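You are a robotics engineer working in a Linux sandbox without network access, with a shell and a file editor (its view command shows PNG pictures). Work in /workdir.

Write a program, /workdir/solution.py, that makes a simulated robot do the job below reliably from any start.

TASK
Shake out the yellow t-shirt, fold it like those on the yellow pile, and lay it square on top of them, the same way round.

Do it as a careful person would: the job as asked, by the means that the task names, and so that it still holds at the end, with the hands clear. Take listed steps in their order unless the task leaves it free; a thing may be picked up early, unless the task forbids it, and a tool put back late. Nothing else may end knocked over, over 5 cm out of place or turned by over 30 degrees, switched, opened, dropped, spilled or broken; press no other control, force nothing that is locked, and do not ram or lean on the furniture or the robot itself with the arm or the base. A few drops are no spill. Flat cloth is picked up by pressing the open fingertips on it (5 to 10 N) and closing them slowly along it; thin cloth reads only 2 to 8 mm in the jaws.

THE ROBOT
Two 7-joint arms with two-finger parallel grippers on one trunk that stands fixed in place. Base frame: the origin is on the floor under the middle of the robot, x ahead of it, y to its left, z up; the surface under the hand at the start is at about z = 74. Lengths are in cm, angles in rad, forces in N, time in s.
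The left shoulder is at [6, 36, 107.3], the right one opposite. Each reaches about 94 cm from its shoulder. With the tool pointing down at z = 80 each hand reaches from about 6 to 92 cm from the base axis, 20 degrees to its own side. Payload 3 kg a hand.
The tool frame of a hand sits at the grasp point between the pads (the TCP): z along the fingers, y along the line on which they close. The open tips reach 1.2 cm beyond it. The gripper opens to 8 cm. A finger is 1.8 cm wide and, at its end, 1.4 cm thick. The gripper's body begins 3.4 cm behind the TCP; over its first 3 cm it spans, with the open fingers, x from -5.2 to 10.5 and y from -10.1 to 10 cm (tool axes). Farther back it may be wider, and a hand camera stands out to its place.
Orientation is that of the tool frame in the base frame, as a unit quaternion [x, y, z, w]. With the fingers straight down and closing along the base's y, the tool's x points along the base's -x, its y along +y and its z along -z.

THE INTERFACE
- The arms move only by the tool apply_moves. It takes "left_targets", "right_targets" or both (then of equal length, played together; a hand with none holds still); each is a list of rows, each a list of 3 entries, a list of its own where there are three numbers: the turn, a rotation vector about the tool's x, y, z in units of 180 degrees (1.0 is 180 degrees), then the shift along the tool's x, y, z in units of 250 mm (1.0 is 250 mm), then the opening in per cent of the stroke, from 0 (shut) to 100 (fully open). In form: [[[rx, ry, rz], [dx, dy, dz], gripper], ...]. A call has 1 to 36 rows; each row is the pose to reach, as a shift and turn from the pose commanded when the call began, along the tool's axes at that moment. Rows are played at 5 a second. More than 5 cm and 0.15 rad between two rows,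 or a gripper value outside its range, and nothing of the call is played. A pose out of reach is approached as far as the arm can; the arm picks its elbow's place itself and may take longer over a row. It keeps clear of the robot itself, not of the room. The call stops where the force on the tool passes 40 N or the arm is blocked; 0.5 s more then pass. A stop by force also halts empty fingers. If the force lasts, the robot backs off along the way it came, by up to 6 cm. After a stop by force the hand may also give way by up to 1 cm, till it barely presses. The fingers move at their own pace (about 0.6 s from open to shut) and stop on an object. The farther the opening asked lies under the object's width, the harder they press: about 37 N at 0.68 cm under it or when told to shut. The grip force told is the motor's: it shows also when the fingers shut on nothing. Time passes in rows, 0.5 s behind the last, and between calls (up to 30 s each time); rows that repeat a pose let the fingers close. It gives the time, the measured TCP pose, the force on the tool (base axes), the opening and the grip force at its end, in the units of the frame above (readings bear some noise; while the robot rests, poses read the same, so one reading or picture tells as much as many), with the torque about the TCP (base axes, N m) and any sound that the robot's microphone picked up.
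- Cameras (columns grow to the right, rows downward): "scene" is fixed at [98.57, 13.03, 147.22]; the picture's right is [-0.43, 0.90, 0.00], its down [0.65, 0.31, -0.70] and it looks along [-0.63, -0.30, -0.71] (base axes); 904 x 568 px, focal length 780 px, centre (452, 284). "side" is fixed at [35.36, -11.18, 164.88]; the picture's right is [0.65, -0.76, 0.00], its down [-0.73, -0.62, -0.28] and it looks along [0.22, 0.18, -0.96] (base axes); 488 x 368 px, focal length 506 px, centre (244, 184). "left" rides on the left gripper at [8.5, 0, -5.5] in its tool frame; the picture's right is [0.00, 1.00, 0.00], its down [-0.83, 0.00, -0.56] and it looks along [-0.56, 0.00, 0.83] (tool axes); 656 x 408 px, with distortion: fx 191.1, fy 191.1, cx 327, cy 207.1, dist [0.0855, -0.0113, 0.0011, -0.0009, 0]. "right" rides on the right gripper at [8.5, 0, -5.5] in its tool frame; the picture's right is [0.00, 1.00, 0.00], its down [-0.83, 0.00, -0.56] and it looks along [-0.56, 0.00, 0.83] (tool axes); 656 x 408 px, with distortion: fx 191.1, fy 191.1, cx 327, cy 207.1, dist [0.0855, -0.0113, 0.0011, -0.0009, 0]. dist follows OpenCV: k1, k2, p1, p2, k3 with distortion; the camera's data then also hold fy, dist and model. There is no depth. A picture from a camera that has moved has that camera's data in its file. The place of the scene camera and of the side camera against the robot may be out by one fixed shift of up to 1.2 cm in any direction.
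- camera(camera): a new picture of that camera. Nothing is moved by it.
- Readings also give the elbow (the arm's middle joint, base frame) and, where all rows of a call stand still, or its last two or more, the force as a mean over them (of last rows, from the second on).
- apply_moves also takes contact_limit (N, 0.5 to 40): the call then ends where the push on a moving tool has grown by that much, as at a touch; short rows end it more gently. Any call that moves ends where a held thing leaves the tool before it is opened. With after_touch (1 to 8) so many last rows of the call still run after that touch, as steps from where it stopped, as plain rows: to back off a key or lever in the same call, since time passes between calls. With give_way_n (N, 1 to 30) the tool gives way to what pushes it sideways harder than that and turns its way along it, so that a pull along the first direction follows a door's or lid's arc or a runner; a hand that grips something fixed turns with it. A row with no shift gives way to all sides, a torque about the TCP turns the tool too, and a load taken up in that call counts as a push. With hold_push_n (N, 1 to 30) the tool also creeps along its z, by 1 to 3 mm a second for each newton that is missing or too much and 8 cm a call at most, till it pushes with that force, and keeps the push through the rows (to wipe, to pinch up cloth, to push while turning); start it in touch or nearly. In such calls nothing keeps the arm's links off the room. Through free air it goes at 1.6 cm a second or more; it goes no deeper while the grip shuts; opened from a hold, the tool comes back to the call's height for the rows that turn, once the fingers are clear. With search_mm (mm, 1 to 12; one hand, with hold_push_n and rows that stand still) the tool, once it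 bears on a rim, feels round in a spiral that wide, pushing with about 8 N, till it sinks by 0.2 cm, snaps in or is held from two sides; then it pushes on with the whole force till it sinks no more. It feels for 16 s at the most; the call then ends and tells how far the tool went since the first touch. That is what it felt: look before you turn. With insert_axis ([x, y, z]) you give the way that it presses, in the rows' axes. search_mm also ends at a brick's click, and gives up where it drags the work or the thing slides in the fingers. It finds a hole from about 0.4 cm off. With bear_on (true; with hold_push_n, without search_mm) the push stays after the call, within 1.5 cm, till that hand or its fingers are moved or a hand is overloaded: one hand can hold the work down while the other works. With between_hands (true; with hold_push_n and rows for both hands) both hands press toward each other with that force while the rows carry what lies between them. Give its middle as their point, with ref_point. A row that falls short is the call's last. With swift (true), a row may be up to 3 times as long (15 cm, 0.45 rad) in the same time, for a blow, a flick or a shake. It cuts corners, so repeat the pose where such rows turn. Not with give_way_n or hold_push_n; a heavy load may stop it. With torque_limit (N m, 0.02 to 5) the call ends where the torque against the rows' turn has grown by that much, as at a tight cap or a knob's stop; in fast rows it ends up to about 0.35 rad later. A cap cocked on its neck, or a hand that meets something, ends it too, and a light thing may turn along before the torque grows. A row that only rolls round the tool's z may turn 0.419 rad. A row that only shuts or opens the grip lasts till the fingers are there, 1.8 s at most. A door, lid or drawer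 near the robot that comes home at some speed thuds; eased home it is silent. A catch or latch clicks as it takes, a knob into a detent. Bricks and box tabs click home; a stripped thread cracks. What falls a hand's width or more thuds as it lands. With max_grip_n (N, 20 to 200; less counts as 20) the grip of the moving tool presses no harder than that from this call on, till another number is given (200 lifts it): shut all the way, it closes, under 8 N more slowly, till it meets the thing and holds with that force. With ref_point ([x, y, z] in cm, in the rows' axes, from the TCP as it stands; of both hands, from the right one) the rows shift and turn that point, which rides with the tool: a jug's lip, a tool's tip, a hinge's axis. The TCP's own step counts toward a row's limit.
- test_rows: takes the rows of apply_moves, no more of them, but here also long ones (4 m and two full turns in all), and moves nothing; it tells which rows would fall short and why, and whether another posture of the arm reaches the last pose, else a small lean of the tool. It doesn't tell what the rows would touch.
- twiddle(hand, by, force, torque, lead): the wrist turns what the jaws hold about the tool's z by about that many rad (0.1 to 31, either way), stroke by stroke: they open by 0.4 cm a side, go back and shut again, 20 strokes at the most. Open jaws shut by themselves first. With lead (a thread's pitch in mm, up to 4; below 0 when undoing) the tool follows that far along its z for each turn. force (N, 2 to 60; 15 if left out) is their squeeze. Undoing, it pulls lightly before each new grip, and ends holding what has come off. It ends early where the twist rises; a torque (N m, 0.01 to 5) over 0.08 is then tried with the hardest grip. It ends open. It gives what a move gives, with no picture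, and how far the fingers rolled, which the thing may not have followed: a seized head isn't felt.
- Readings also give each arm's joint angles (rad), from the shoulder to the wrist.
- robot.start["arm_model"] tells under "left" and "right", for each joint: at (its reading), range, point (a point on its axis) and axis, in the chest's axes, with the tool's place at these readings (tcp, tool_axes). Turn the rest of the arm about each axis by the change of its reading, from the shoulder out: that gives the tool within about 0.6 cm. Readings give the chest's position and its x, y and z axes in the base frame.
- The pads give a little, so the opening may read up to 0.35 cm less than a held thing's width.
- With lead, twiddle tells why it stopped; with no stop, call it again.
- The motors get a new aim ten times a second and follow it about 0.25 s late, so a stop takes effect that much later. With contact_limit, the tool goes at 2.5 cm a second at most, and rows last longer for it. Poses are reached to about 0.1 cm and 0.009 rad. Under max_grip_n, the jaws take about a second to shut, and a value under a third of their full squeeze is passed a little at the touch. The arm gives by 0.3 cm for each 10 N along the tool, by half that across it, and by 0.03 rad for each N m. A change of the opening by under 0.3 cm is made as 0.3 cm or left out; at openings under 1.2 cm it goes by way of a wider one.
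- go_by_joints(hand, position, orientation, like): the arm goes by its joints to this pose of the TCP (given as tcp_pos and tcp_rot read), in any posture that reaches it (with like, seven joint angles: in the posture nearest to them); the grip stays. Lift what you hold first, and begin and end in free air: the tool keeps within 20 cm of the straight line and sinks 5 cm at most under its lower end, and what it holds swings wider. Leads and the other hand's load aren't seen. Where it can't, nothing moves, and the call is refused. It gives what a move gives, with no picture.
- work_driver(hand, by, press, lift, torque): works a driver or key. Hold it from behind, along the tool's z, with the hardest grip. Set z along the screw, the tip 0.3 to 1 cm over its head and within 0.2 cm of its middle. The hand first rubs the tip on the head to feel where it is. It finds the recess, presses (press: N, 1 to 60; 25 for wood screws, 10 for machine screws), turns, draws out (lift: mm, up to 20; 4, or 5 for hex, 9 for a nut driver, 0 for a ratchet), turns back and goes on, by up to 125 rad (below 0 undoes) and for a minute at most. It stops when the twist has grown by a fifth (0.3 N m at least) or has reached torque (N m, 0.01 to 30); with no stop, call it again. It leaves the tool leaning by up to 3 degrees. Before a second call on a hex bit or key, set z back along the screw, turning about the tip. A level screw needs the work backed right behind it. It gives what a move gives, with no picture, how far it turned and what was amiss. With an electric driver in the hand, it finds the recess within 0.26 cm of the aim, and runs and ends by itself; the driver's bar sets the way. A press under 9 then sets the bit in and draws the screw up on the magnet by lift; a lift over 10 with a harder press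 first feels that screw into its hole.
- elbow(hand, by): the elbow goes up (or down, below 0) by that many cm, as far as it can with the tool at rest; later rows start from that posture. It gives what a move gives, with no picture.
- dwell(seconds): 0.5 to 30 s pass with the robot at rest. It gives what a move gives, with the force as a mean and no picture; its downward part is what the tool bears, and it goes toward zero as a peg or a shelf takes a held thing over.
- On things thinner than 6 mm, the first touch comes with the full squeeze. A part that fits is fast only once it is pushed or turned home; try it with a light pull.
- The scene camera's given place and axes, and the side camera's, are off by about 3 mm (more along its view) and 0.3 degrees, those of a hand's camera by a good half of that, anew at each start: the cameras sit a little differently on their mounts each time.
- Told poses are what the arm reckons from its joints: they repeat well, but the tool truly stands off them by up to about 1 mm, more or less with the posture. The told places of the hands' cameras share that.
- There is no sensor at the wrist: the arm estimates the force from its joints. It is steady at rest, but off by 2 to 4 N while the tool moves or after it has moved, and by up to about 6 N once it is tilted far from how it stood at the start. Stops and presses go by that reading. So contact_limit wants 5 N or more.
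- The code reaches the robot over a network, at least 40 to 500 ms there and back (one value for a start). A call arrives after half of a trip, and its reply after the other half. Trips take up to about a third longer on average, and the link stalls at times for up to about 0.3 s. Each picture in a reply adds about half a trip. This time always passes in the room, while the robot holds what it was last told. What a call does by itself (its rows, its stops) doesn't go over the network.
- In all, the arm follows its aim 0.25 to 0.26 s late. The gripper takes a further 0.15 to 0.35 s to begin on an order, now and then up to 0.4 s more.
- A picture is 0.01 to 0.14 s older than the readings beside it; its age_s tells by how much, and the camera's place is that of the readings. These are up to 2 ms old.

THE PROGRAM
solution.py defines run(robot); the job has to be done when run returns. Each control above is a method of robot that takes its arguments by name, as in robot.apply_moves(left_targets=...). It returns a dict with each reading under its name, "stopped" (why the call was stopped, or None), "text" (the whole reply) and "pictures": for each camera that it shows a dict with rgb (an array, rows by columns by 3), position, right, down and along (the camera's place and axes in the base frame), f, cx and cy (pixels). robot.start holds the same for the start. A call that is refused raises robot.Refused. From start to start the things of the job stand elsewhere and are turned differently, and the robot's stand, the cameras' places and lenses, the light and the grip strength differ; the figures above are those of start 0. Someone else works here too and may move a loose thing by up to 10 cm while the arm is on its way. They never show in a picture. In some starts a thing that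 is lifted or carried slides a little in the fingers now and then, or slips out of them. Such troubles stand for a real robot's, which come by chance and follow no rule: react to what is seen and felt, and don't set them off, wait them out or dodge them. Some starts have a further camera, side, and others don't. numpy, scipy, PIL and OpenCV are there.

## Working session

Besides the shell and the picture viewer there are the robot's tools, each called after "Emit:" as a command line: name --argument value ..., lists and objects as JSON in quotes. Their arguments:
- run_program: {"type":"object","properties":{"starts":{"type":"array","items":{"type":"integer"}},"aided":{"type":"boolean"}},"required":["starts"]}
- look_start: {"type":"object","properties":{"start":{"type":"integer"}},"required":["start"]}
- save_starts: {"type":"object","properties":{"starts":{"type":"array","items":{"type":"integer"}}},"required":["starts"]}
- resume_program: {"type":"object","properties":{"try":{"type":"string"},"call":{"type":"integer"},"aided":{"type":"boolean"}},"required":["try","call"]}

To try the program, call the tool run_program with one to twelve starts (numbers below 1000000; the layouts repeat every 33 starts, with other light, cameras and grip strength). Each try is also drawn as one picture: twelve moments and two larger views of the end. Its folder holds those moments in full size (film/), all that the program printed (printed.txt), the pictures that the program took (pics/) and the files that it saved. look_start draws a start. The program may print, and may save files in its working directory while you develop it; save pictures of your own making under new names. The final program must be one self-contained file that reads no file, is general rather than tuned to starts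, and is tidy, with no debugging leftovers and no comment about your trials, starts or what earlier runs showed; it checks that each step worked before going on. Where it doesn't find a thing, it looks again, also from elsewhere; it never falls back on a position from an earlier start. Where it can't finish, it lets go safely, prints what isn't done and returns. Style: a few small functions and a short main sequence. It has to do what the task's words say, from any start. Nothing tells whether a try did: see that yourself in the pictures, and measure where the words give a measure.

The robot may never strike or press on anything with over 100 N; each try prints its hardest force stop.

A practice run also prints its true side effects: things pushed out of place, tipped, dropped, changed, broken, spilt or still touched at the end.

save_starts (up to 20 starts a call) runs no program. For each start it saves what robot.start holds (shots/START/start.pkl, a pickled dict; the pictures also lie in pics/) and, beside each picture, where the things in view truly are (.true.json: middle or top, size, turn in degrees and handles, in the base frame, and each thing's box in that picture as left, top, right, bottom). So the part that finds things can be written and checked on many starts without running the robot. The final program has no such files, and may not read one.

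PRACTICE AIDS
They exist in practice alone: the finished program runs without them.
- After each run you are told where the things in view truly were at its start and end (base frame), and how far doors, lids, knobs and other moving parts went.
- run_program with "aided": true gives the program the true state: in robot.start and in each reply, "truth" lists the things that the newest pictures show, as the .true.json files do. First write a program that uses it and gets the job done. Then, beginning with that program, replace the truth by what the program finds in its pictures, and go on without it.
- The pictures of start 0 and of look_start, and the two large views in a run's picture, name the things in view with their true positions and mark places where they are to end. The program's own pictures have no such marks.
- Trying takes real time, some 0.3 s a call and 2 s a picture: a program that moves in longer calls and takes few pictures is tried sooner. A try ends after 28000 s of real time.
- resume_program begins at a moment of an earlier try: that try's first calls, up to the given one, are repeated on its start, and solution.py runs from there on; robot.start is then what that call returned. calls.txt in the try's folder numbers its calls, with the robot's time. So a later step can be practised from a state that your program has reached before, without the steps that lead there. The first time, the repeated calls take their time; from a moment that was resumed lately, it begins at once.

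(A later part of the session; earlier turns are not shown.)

```bash
cd /workdir; cat dev/p_fit.py; cat dev/p_log.py
```

```text
# ---------------------------------------------------------------- the shirt's cut

# Half the outline of the flat shirt, as (sideways, down) from the back of the neck.
CUT = np.array([(0, 0), (5.7, -1), (15.2, 3.2), (27.3, 10.3), (21.7, 19.7), (17.7, 18.5), (17.6, 46.5), (0, 46.5)])
PARTS = ("collar", "shoulder", "sleeve", "cuff", "armpit", "side", "hem")


def outline():
    """Points along the whole outline, their outward normals, and the part and side of each."""
    points, normals, names = [], [], []
    for side in (1, -1):
        for part, a, b in zip(PARTS, CUT, CUT[1:]):
            count = int(np.linalg.norm(b - a) * 1.5)
            points += list((a + (b - a) * (np.arange(count)[:, None] + 0.5) / count) * [side, 1])
            normals += [-across(unit(b - a)) * [side, 1]] * count
            names += [(part, side)] * count
    return np.array(points), np.array(normals), names


OUTLINE, NORMALS, NAMES = outline()


class Frame:
    """Where a garment lies: the back of its neck and the direction from there to its hem."""

    def __init__(self, neck, angle):
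        self.neck, self.angle = np.array(neck, float), float(angle)
        self.down = heading(angle)
        self.sideways = across(self.down)

    def at(self, points):
        return self.neck + np.asarray(points, float) @ [self.sideways, self.down]

    def local(self, points):
        return (points - self.neck) @ np.transpose([self.sideways, self.down])


def sample(field, points):
    return ndimage.map_coordinates(field, ((points - MAP_ORIGIN) / CELL).T, order=1, mode="nearest")


def edge_distance(mask):
    """Distance to the mask's edge, negative inside."""
    return CELL * np.where(mask, 0.5 - ndimage.distance_transform_edt(mask), ndimage.distance_transform_edt(~mask) - 0.5)


def fit_shirt(mask):
    """The frame in which most of the flat outline lies on the mask's edge, and the share of each part that does."""
    coarse, reach = cv2.GaussianBlur(mask[::2, ::2].astype(np.float32), (0, 0), 0.8), 64
    inner = OUTLINE - [0, 22]
    best = (-np.inf, None)
    for angle in np.radians(np.arange(0, 360, 4)):
        frame, kernel = Frame((0, 0), angle), np.zeros((2 * reach + 1,) * 2, np.float32)
        for sign in (1, -1):
            np.add.at(kernel, tuple(np.round(frame.at(inner + 0.9 * sign * NORMALS) / (2 * CELL)).astype(int).T + reach), -sign)
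        score = cv2.filter2D(coarse, -1, kernel, borderType=cv2.BORDER_CONSTANT)
        cell = np.unravel_index(score.argmax(), score.shape)
        if score[cell] > best[0]:
            best = score[cell], np.r_[MAP_ORIGIN + 2 * CELL * np.array(cell) - 22 * frame.down, angle]
    distance = edge_distance(mask)
    frame = settle(distance, Frame(best[1][:2], best[1][2]), OUTLINE)
    on_edge = (sample(distance, frame.at(OUTLINE - 1.3 * NORMALS)) < 0) & (sample(distance, frame.at(OUTLINE + 1.3 * NORMALS)) > 0)
    return frame, {name: np.mean([hit for hit, n in zip(on_edge, NAMES) if n == name]) for name in set(NAMES)}


def settle(distance, frame, points):
    """The nearby frame that puts these points of the outline on the cloth's edge."""
    middle = points.mean(0)
    placed = lambda p: Frame(p[:2] - Frame((0, 0), p[2]).at(middle), p[2])
    return placed(optimize.least_squares(lambda p: sample(distance, placed(p).at(points)), np.r_[frame.at(middle), frame.angle],
                                         loss="arctan", f_scale=0.8, x_scale=[1, 1, 0.05]).x)


def spot_on(mask, frame, point):
    """Where that point of the cut lies, going by the edges around it."""
    near = OUTLINE[np.linalg.norm(OUTLINE - point, axis=1) < 17]
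    return settle(edge_distance(mask), frame, near).at(point)
import time, pickle  #DEV
_T0 = time.time(); _LOG = open("log.txt", "w"); _N = [0]; _TRUTH = [None]; _ROBOT = [None]  #DEV
def log(*a):  #DEV
    print(*a, file=_LOG, flush=True)  #DEV
def _r(v): return np.round(np.asarray(v, float), 1).tolist()  #DEV
def log_move(arms, rows, options):  #DEV
    _N[0] += 1; r = arms.reply  #DEV
    log(f"[{_N[0]}] t={r['t']:.1f} w={time.time()-_T0:.0f} n={len(rows)} g{arms.least_gap(rows):.0f}", *options, *[f"{h[0]}:{_r(r[h+'_tcp_pos'])} y{arms.pose[h][3]:.2f} L{arms.pose[h][4]:.2f},{arms.pose[h][5]:.2f} F{_r(r[h+'_contact_force'])} o{r[h+'_opening']} q{_r(r[h+'_joint angles'])[0:7:2]}" + (f" MISS {arms.miss(h, rows[-1]):.1f}" if arms.miss(h, rows[-1]) > 1.5 else "") for h in rows[0]], "STOP " + r["stopped"][:90] if r["stopped"] else "")  #DEV
    if not r["stopped"] and "hold_push_n" not in options and any(arms.miss(h, rows[-1]) > 1.5 for h in rows[0]): log(r["text"][-500:])  #DEV
def log_look(arms, camera, reply):  #DEV
    _N[0] += 1; s = ""  #DEV
    for t in reply.get("truth") or []:  #DEV
        if t["name"] == "yellow t-shirt":  #DEV
            _TRUTH[0] = t; s = f"own {t['own_corners']} neck {t['neck']} open {t['lies_open']} top {t['top_z']}" + str({k: v for k, v in t.items() if k not in ('own_corners', 'neck', 'lies_open', 'top_z', 'name', 'centre', 'corners', 'box')})  #DEV
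    s += " PILE" + str([(t["centre"][:2], t["yaw"]) for t in reply.get("truth") or [] if t["name"].startswith("folded")]) if reply.get("truth") else ""  #DEV
    p = reply["pictures"][camera]  #DEV
    cv2.imwrite(f"c{_N[0]:03d}_{camera}.png", p["rgb"][..., ::-1])  #DEV
    import json; json.dump({**{k: np.asarray(v).tolist() for k, v in p.items() if k != "rgb"}, "truth": _TRUTH[0] if s.startswith("own") else None}, open(f"c{_N[0]:03d}_{camera}.json", "w"))  #DEV
    log(f"[{_N[0]}] look {camera}", s)  #DEV
def show_fit(frame, parts, *more):  #DEV
    log("fit", _r(frame.neck), round(np.degrees(wrap(frame.angle)), 1), {p[:4]: (round(float(parts[p, 1]), 1), round(float(parts[p, -1]), 1)) for p in PARTS}, *map(_r, more))  #DEV
```

```bash
cd /workdir; cat dev/p_job.py
```

```text
# ---------------------------------------------------------------- the table and the pile

class Box(Frame):
    """The box round a mask, as a frame at the end that lies in the given direction."""

    def __init__(self, mask, toward):
        points = places(mask)
        corners = cv2.boxPoints(cv2.minAreaRect(points.astype(np.float32)))
        axes = Frame((0, 0), angle_of(min(corners - np.roll(corners, 1, 0), key=lambda side: unit(side) @ toward)))
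        low, high = np.percentile(axes.local(points), [0.3, 99.7], axis=0) + [[-0.15], [0.15]]
        super().__init__(axes.at(((low[0] + high[0]) / 2, low[1])), axes.angle)
        self.width, self.length = high - low
        self.middle = self.at((0, self.length / 2))
        self.fill = len(points) * CELL ** 2 / (self.width * self.length)

    def outside(self, points):
        """How far the points lie beyond the box's sides and ends."""
        return abs(self.local(points) - [0, self.length / 2]) - [self.width / 2, self.length / 2]


def print_on(view, mask):
    """The places of the print, which is darker and greener than the cloth around it."""
    red, green, blue = np.moveaxis(cv2.GaussianBlur(view, (0, 0), 0.8) + 1, -1, 0)
    darker = red < 0.95 * cv2.medianBlur(view[..., 0].astype(np.uint8), 31)
    greener = (green / red > np.percentile((green / red)[mask], 20) + 0.04) & (blue < 0.85 * green)
    return places(darker & greener & ndimage.binary_erosion(mask, iterations=8))


def watch_pose(xy, height=42):
    return to(xy, TABLE + height, 0.0, (-0.2, 0), 100)


def find_both(arms):
    """A top view and the masks of the shirt and of its pile, which is the squarer of the two."""
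    for x, y in ((46, -3), (62, -3), (54, -20), (54, 15)):
        arms.move({h: [watch_pose((x, y + 25 * SIDE[h]), 44)] for h in HANDS}, speed=50)
        pictures = [arms.picture(h) for h in HANDS]
        views = [top_view(picture, TABLE + 2) for picture in pictures]
        view = np.where((GRID[..., Y:] > y) & views[0].any(-1, keepdims=True), *views)
        found = blobs(yellow(view) & (GRID[..., X] < 100) & (abs(GRID[..., Y]) < 70), 200)
        fills = [Box(blob, heading(0)).fill for blob in found]
        if len(found) > 1 and max(fills) > 0.87:
            pile = found.pop(int(np.argmax(fills)))
            return top_view(pictures[0], TABLE), found[0], pile
    raise Setback("the shirt and its pile are not both in view")


def near_edge(view, shirt):
    """How near the robot the table under the shirt begins."""
    tint = view / (view.sum(-1, keepdims=True) + 1)
    ring = ndimage.binary_dilation(shirt, iterations=24) & ~ndimage.binary_dilation(shirt, iterations=12)
    table = np.linalg.norm(tint - np.median(tint[ring], axis=0), axis=-1) < 0.04
    return places((table | shirt)[:, ring.any(0)].mean(1, keepdims=True) > 0.6)[0, X]


def out_of_reach(pile):
    """How far to the left the pile has to go for the left hand to get beyond its far end."""
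    x, y = pile.at((-6.4, -2)) - SHOULDER["left"][:2]
    return max(-y - np.sqrt(max(REACH ** 2 - x ** 2, 0)), 0)


class Site:
    """Where the pile stands and where there is room to work on its left."""

    def __init__(self, arms):
        view, shirt, pile = find_both(arms)
        self.arms, self.pile, self.edge = arms, Box(pile, heading(0)), near_edge(view, shirt)
        self.measure_pile()
        self.home = self.pile.middle[Y]
        self.near = max(self.edge - 2, 37)
        self.y = np.clip(8, self.home + 41, self.home + 50)
        self.strip_y = max(self.y, self.home + out_of_reach(self.pile) + 37)
        self.pile_moved = self.pile_covered = False
        log("site", _r(self.pile.middle), round(self.pile.angle, 3), _r([self.pile.width, self.pile.length, self.height, self.edge, self.near, self.y, self.strip_y, out_of_reach(self.pile)]))  #DEV

    def pile_picture(self, sideways=0.0):
        self.arms.move({"right": [watch_pose(self.pile.middle + [2, sideways], 36)]}, speed=50)
        return self.arms.picture("right")

    def pile_in(self, view):
        near = (abs(GRID - self.pile.middle) < 26).all(-1)
        found = blobs(yellow(view) & near, 200)
        if not found:
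            raise Setback("the pile is not in view")
        return min(found, key=lambda blob: np.linalg.norm(places(blob).mean(0) - self.pile.middle))

    def measure_pile(self):
        """Finds the pile's height from two views, and its collar's end from its print."""
        pictures = [self.pile_picture(15), self.pile_picture()]
        inside = places(ndimage.binary_erosion(self.pile_in(top_view(pictures[1], TABLE + 3)), iterations=12))

        def likeness(height):
            points = np.c_[inside, np.full(len(inside), TABLE + height)]
            return np.corrcoef([ndimage.map_coordinates(p["rgb"][..., 0].astype(float), project(p, points)[::-1], order=1)
                                for p in pictures])[0, 1]

        self.height = max(np.arange(1, 14, 0.2), key=likeness)
        view = top_view(pictures[1], TABLE + self.height)
        mask = self.pile_in(view)
        marks = print_on(view, mask)
        if likeness(self.height) < 0.5 or len(marks) < 20:
            raise Setback("the pile could not be measured")
        self.pile = Box(mask, places(mask).mean(0) - marks.mean(0))

    def view_pile(self):
        """A top view of the pile, with what lies on it, and its mask."""
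        view = top_view(self.pile_picture(), TABLE + self.height + self.pile_covered)
        return view, self.pile_in(view)

    def find_pile(self):
        self.pile = Box(self.view_pile()[1], -self.pile.down)
        log("pile", _r(self.pile.middle), round(self.pile.angle, 3), _r([self.pile.width, self.pile.length]), round(self.pile.fill, 2))  #DEV
        return self.pile

    def cloth_in(self, view):
        room = (GRID[..., X] > self.edge) & (GRID[..., Y] > self.pile.middle[Y] + 13) & (GRID[..., Y] < self.home + 86)
        found = blobs(yellow(view) & room, 100)
        if not found:
            raise Setback("the shirt is not in view")
        return found[0]

    def survey(self, height=0.3, y=None):
        """Both hands' top views of the work place and the shirt's mask in them."""
        for ahead in (16, 30, 4):
            middle = np.array([self.near + ahead, y or self.y])
            self.arms.move({h: [watch_pose(middle + [0, 18 * SIDE[h]])] for h in HANDS}, speed=50)
            views = [top_view(self.arms.picture(h), TABLE + height) for h in HANDS]
            with contextlib.suppress(Setback):
                mask = self.cloth_in(views[0]) & self.cloth_in(views[1])
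                if mask.any():
                    return views, mask
        raise Setback("the shirt is not in view")

    def aside(self, hand):
        return to((42, 48 * SIDE[hand] + SIDE[hand] * max(SIDE[hand] * self.y, 0) / 2), TABLE + 38, 0.0, (0, 0))


def push_side(arms, pile, distance):
    """Pushes the pile to its left (right, below 0) with the open fingertips low on its side, in short rising strokes."""
    way, low = -np.sign(distance) * pile.sideways, TABLE + 2.0
    touch = pile.middle - (pile.width / 2 + 1.5) * way
    arms.move({"right": [to(touch - 3 * way, TABLE + 16, wrap(angle_of(way) - np.pi), 0.35 * way, 100)]}, speed=50)
    arms.move({"right": [to(z=low + 2), to(z=low + 0.7), to(z=low), to(touch - way)]})
    ends = np.linspace(touch, touch + abs(distance) * way, 1 + int(np.ceil(abs(distance) / 4)))[1:]
    for end in ends:
        arms.move({"right": [to(end, low + 0.5), to(), to(end - 1.5 * way), to(z=low)]}, speed=8)
    arms.move({"right": [to(ends[-1] - 4 * way), to(z=TABLE + 16)]})


def slide_pile(arms, site, y):
    """Slides the pile sideways until its middle is there."""
    for _ in range(4):
        distance = y - site.find_pile().middle[Y]
        if abs(distance) < 1.2:
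            return
        site.pile_moved = True
        push_side(arms, site.pile, distance)
        site.pile.middle = site.pile.middle + [0, distance]
    raise Setback("the pile would not slide")


# ---------------------------------------------------------------- handling the cloth

class Pair:
    """Both hands as they hold a line of the cloth between them."""

    def __init__(self, arms, width=None, tilt=0.0):
        line = (arms.pose["left"] - arms.pose["right"])[:2]
        self.arms, self.tilt, self.width = arms, tilt, width or np.linalg.norm(line)
        self.angle, self.middle = angle_of(line), arms.pose["right"][:2] + line / 2
        self.yaw = {h: arms.pose[h][YAW] - self.angle for h in HANDS}

    def at(self, xy, height, skew=0.0, angle=np.pi / 2):
        """The way points with their middle there, the left hand higher by the skew."""
        half, line = np.sqrt(self.width ** 2 - skew ** 2) / 2, heading(angle)
        return {h: to(xy + SIDE[h] * half * line, TABLE + height + SIDE[h] * skew / 2, self.yaw[h] + angle,
                      -SIDE[h] * self.tilt * line) for h in HANDS}

    def go(self, *stations, speed=24):
        self.arms.move({h: [station[h] for station in stations] for h in HANDS}, speed)

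    def shake_out(self, xy, height, skew=0.0):
        """Lifts the cloth clear, draws it just taut and shakes it."""
        station = self.at(xy, height, skew)
        self.go({h: to(z=TABLE + 12) for h in HANDS}, station, station, station)
        tension = (self.arms.reply["right_contact_force"][Y] - self.arms.reply["left_contact_force"][Y]) / 2
        self.width += np.clip((TENSION - tension) / 3, -4, 1)
        log("tension", round(tension, 1), round(self.width, 1))  #DEV
        self.go(*[self.at(xy, height + rise, skew) for rise in SHAKE], speed=65)


def trail(arms, site):
    """Shakes the shirt from the left hand and draws it out along the table; gives its tail and its length."""
    start, along = np.array([site.near + 11, site.home + 21]), np.array([0, 1])
    arms.move({"right": [site.aside("right")], "left": [to(z=TABLE + 20), to(start + 8 * along, TABLE + 62, 0.0, (0, 0))]})
    arms.move({"left": [to(z=TABLE + 62 + rise) for rise in SHAKE]}, speed=65)
    arms.move({"left": [to(start + y * along, TABLE + up, lean=(0, 0)) for y, up in ((0, 60), (0, 58), (38, 41), (55, 28))]})
    arms.move({"right": [watch_pose(start + [-4, 4], 34)]}, speed=50)
    spot, axis = tip_toward(places(site.cloth_in(top_view(arms.picture("right"), TABLE + 0.5))), -along)
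    length = 27.3 + 0.75 * np.linalg.norm(spot - arms.pose["left"][:2])
    log("tail", _r(spot), _r(axis), "length", _r(length))  #DEV
    return spot, axis, length


def lay_diagonal(arms, site, length):
    """Hangs the shirt between its two tips and lays it down; the left hand keeps its hold. Gives the mask."""
    pair = Pair(arms, min(length, 54))
    far, near = (min(site.near + 41, 84), site.y), (site.near, site.y)
    pair.go({"left": to(), "right": to(z=TABLE + 12)}, pair.at(far, 42), pair.at(far, 42), pair.at(far, 34), pair.at(near, 3))
    let_go(arms, ["right"])
    arms.move({"right": [watch_pose((site.near + 14, site.y - 10))]}, speed=50)
    return site.cloth_in(top_view(arms.picture("right")))


def shoulder_spot(arms, mask):
    """The shirt's frame, and where to take the shoulder above the hem corner in the left hand, if that lies open."""
    frame, fits = fit_shirt(mask)
    held = frame.local(arms.pose["left"][:2])
    side = np.sign(held[0])
    show_fit(frame, fits, held)  #DEV
    if np.linalg.norm(held - [16 * side, 43]) < 9 and min(fits["shoulder", side], fits["collar", side]) > 0.6:
        return frame, spot_on(mask, frame, (10.75 * side, 2.6))
    return frame, None


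def lay_flat(pair, site, skew=0.0):
    """Shakes the shirt out and lays it toward the robot, which turns it over."""
    far = (min(site.near + 49, 90), site.y)
    pair.shake_out((site.near + 26, site.y), 50, skew)
    pair.go(*[pair.at(far, 46, skew)] * 3, pair.at(far, 40, skew), pair.at((site.near + 1, site.y), 2.5))
    let_go(pair.arms, HANDS)


def spread(arms, site):
    """Works the heap open from tip to tip, until the shirt lies flat with its collar to the right."""
    spot, axis = tip_toward(places(site.survey(0.5)[1]), unit([-0.6, 1]), 2.5)
    for _ in range(8):
        pinch(arms, plan_pinch(arms, {"left": spot}, across(axis)))
        spot, axis, length = trail(arms, site)
        if length > 50.5:
            pinch(arms, plan_pinch(arms, {"right": spot}, across(axis)))
            mask = lay_diagonal(arms, site, length)
            frame, shoulder = shoulder_spot(arms, mask)
            if shoulder is not None:
                pinch(arms, plan_pinch(arms, {"right": shoulder}, frame.sideways, turn=wrap(np.pi / 2 - frame.angle)))
                return lay_flat(Pair(arms, 43.6), site, skew=4)
            spot, axis = tip_toward(places(mask), unit([-0.4, -1]))
        let_go(arms, ["left"])
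        arms.move({"right": [site.aside("right")]}, speed=50)
    raise Setback("the shirt did not come open")


def ends_of_line(mask, frame, sideways):
    """Where the line along the shirt, that far from its middle, enters and leaves the cloth."""
    line = np.array([(sideways, down) for down in np.arange(-6, 54, 0.1)])
    inside = line[sample(edge_distance(mask), frame.at(line)) < 0]
    if len(inside) < 390 or abs(wrap(frame.angle - np.pi / 2)) > 0.4:
        raise Setback("the shirt does not lie open")
    return inside[0], inside[-1]


def lay_folded(pair, site):
    """Lays the hanging shirt toward the robot and back over itself, which folds both sides under."""
    fold, width = site.near + 6, 2 * FOLD_LINE + 0.1
    far = (fold + 29, site.strip_y)
    pair.shake_out((fold + 20, site.strip_y), 46)
    arc = [(-0.62, 0.68), (-0.28, 0.86), (0.14, 0.88), (0.45, 0.62), (0.72, 0.33), (0.975, 0.13)]
    arc = [pair.at((fold + ahead * width, site.strip_y), up * width) for ahead, up in arc]
    pair.go(*[pair.at(far, 41)] * 3, pair.at(far, 37), arc[0])
    pair.go(*arc[1:], speed=15)
    let_go(pair.arms, HANDS, width=35)


def fold_sides(arms, site):
    """Turns the shirt over until it lies smooth and face up, then folds its sides under."""
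    was_face_down = False
    for _ in range(5):
        views, mask = site.survey()
        frame, fits = fit_shirt(mask)
        show_fit(frame, fits, *[len(print_on(view, mask)) for view in views])  #DEV
        top, bottom = ends_of_line(mask, frame, -FOLD_LINE)
        face_up = was_face_down or sum(len(print_on(view, mask)) for view in views) > 5
        smooth = min(fits[part, -1] for part in ("shoulder", "sleeve", "side")) > 0.6 and bottom[1] - top[1] > 44
        log("line", _r(top), _r(bottom), face_up, smooth)  #DEV
        spots = {"right": frame.at(top + [0, 1.4]), "left": frame.at(bottom - [0, 1.4])}
        pinch(arms, plan_pinch(arms, spots, frame.sideways))
        pair = Pair(arms, np.linalg.norm(spots["left"] - spots["right"]) + 0.5)
        if face_up and smooth:
            return lay_folded(pair, site)
        lay_flat(pair, site)
        was_face_down = not face_up
    raise Setback("the shirt did not lie smooth")


def check_strip(site):
    """The box of the shirt with its sides folded under and the place of its print in it, if it is neat."""
    views, mask = site.survey(0.8, (site.y + site.strip_y) / 2)
    strip = Box(mask, heading(-np.pi / 2))
    marks = strip.local(print_on(views[1], mask))
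    log("strip", _r(strip.neck), round(strip.angle, 2), _r([strip.width, strip.length]), round(strip.fill, 3), len(marks), _r(marks.mean(0)) if len(marks) else "")  #DEV
    square = abs(strip.width - site.pile.width) < 2 and strip.length > 45 and strip.fill > 0.9
    if not square or len(marks) < 30 or abs(marks[:, 0].mean()) > 4:
        raise Setback("the sides are not folded neatly")
    return strip, marks.mean(0)


def lift_middle(arms, strip):
    """Takes the strip across its middle and lifts it, so that it hangs folded in half."""
    tilt, line, poses = 0.36, -strip.sideways, {}
    for hand in HANDS:
        spot = strip.middle + 0.3 * strip.down + SIDE[hand] * (strip.width / 2 - 4.3) * line
        lean = -SIDE[hand] * tilt * line
        poses[hand] = np.r_[np.r_[spot, TABLE] - TIP * finger_axis(lean), angle_of(line) - np.pi * (hand == "left"), lean, 0]
    pinch(arms, poses, width=75, push=10)
    pair = Pair(arms, tilt=tilt)
    pair.go(*[pair.at(pair.middle - back * strip.down, up, angle=pair.angle) for back, up in ((5, 12), (14, 25), (14, 28))])
    return Pair(arms, pair.width, tilt)


def lay_on_pile(pair, pile, height):
    """Carries the hanging shirt beyond the pile's far end and lays it down, collar first."""
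    def station(down, up):
        return pair.at(pile.at((0, down)), height + up, angle=pair.angle + turn)

    def in_reach(goals):
        poses = eased({h: np.nan_to_num(goal) for h, goal in goals.items()}, pair.arms.pose)
        return all(overreach(h, pose) < 0.3 for h, pose in poses.items())

    turn = wrap(pile.angle - np.pi / 2 - pair.angle)
    first = next((down for down in np.arange(-4.0, 0) if in_reach(station(down, 23))), 0)
    log("run-up", first)  #DEV
    way = pile.at((0, first)) - pair.middle
    pair.go(*[pair.at(pair.middle + s * way, height + 28, angle=pair.angle + s * turn) for s in np.linspace(0, 1, 7)[1:]])
    pair.go(station(first, 25), station(first, 25), station(first, 23), station(pile.length - 1.3, 3.7), speed=15)
    let_go(pair.arms, HANDS, width=50)


def check_stack(site, print_place):
    """Checks that nothing sticks out over the pile and that the print lies where it should."""
    view, mask = site.view_pile()
    overhang, marks = site.pile.outside(places(mask)).max(0), site.pile.local(print_on(view, mask))
    local = site.pile.local(places(mask)); log("stack", _r(local.min(0) - [-site.pile.width / 2, 0]), _r(local.max(0) - [site.pile.width / 2, site.pile.length]), len(marks), _r(marks.mean(0) - print_place) if len(marks) else "")  #DEV
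    site.arms.picture("scene")  #DEV
    if (overhang > [2.5, 3]).any() or len(marks) < 30 or abs(marks.mean(0) - print_place + [0, 1]).max() > 2.5:
        raise Setback("the shirt does not lie square on the pile")


def stack(arms, site):
    """Folds the strip in half onto the pile, which is slid within reach for that if need be."""
    strip, print_place = check_strip(site)
    arms.move({"left": [site.aside("left")]}, speed=50)
    shift = out_of_reach(site.find_pile())
    if shift > 0:
        slide_pile(arms, site, site.pile.middle[Y] + shift + 1)
        strip, print_place = check_strip(site)
    pair = lift_middle(arms, strip)
    site.pile_covered = True
    lay_on_pile(pair, site.pile, site.height)
    arms.move({"left": [site.aside("left")]}, speed=50)
    check_stack(site, print_place)


# ---------------------------------------------------------------- clearing up

def hands_clear(arms, site):
    """Sets what is still held down at the work place and takes the hands aside."""
    keeper = next((h for h in HANDS if h in arms.holding and arms.opening(h) > 0.05), None)
    let_go(arms, [h for h in HANDS if h != keeper], rise=3)
    for hand in sorted(HANDS, key=lambda h: h == keeper):
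        away = unit((arms.pose[hand] - arms.pose[OTHER[hand]])[:2])
        if hand == keeper:
            middle = (site.near + 20, site.strip_y + 4)
            arms.move({hand: [to(z=TABLE + 45), to(middle, TABLE + 58, 0.0, (0, 0)), to(z=TABLE + 12, lean=(0, 0))]})
            let_go(arms, [hand])
        arms.move({hand: [to(arms.pose[hand][:2] + 6 * away, max(arms.pose[hand][Z], TABLE + 20)), site.aside(hand)]}, speed=50)


def uncover_pile(arms, site):
    """Takes the shirt off the pile, by what hangs out over it or else by its middle."""
    beside = site.view_pile()[1] & (site.pile.outside(GRID).max(-1) > 4)
    deepest = np.unravel_index(ndimage.distance_transform_edt(beside).argmax(), MAP_SHAPE)
    spot = GRID[deepest] if beside.sum() * CELL ** 2 > 60 else site.pile.middle
    pinch(arms, plan_pinch(arms, {"right": spot}, heading(np.pi / 2), TABLE + site.height + 1))
    arms.move({"right": [to(z=TABLE + 20)]})
    hands_clear(arms, site)


def start_over(arms, site):
    """Brings shirt, pile and arms back to how they were at first."""
    hands_clear(arms, site)
    if site.pile_covered:
        with contextlib.suppress(Setback):
            uncover_pile(arms, site)
        hands_clear(arms, site)
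        site.survey()
        site.pile_covered = False
    put_pile_back(arms, site)
    for hand in HANDS:
        arms.straighten(hand)


def put_pile_back(arms, site):
    if site.pile_moved:
        slide_pile(arms, site, site.home)
        site.pile_moved = False


def do_job(arms):
    """Tries until the shirt lies folded on the pile; gives the site and what is still amiss."""
    site = trouble = None
    for _ in range(ATTEMPTS):
        try:
            if site:
                start_over(arms, site)
            site = site or Site(arms)
            spread(arms, site)
            fold_sides(arms, site)
            stack(arms, site)
            return site, None
        except (Setback, arms.robot.Refused) as setback:
            trouble = setback
            log("SETBACK", setback)  #DEV
        if arms.reply["t"] > PATIENCE:
            break
    return site, trouble


def run(robot):
    arms = Arms(robot)
    site, trouble = do_job(arms)
    if trouble:
        print(f"The shirt is not folded and stacked: {trouble}.")
    for step in (hands_clear, put_pile_back, hands_clear) if site else ():
        try:
            step(arms, site)
        except (Setback, robot.Refused) as setback:
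            print(f"Clearing up is not finished: {setback}.")
    if site: site.view_pile(); arms.picture("scene"); log("END", trouble)  #DEV
```

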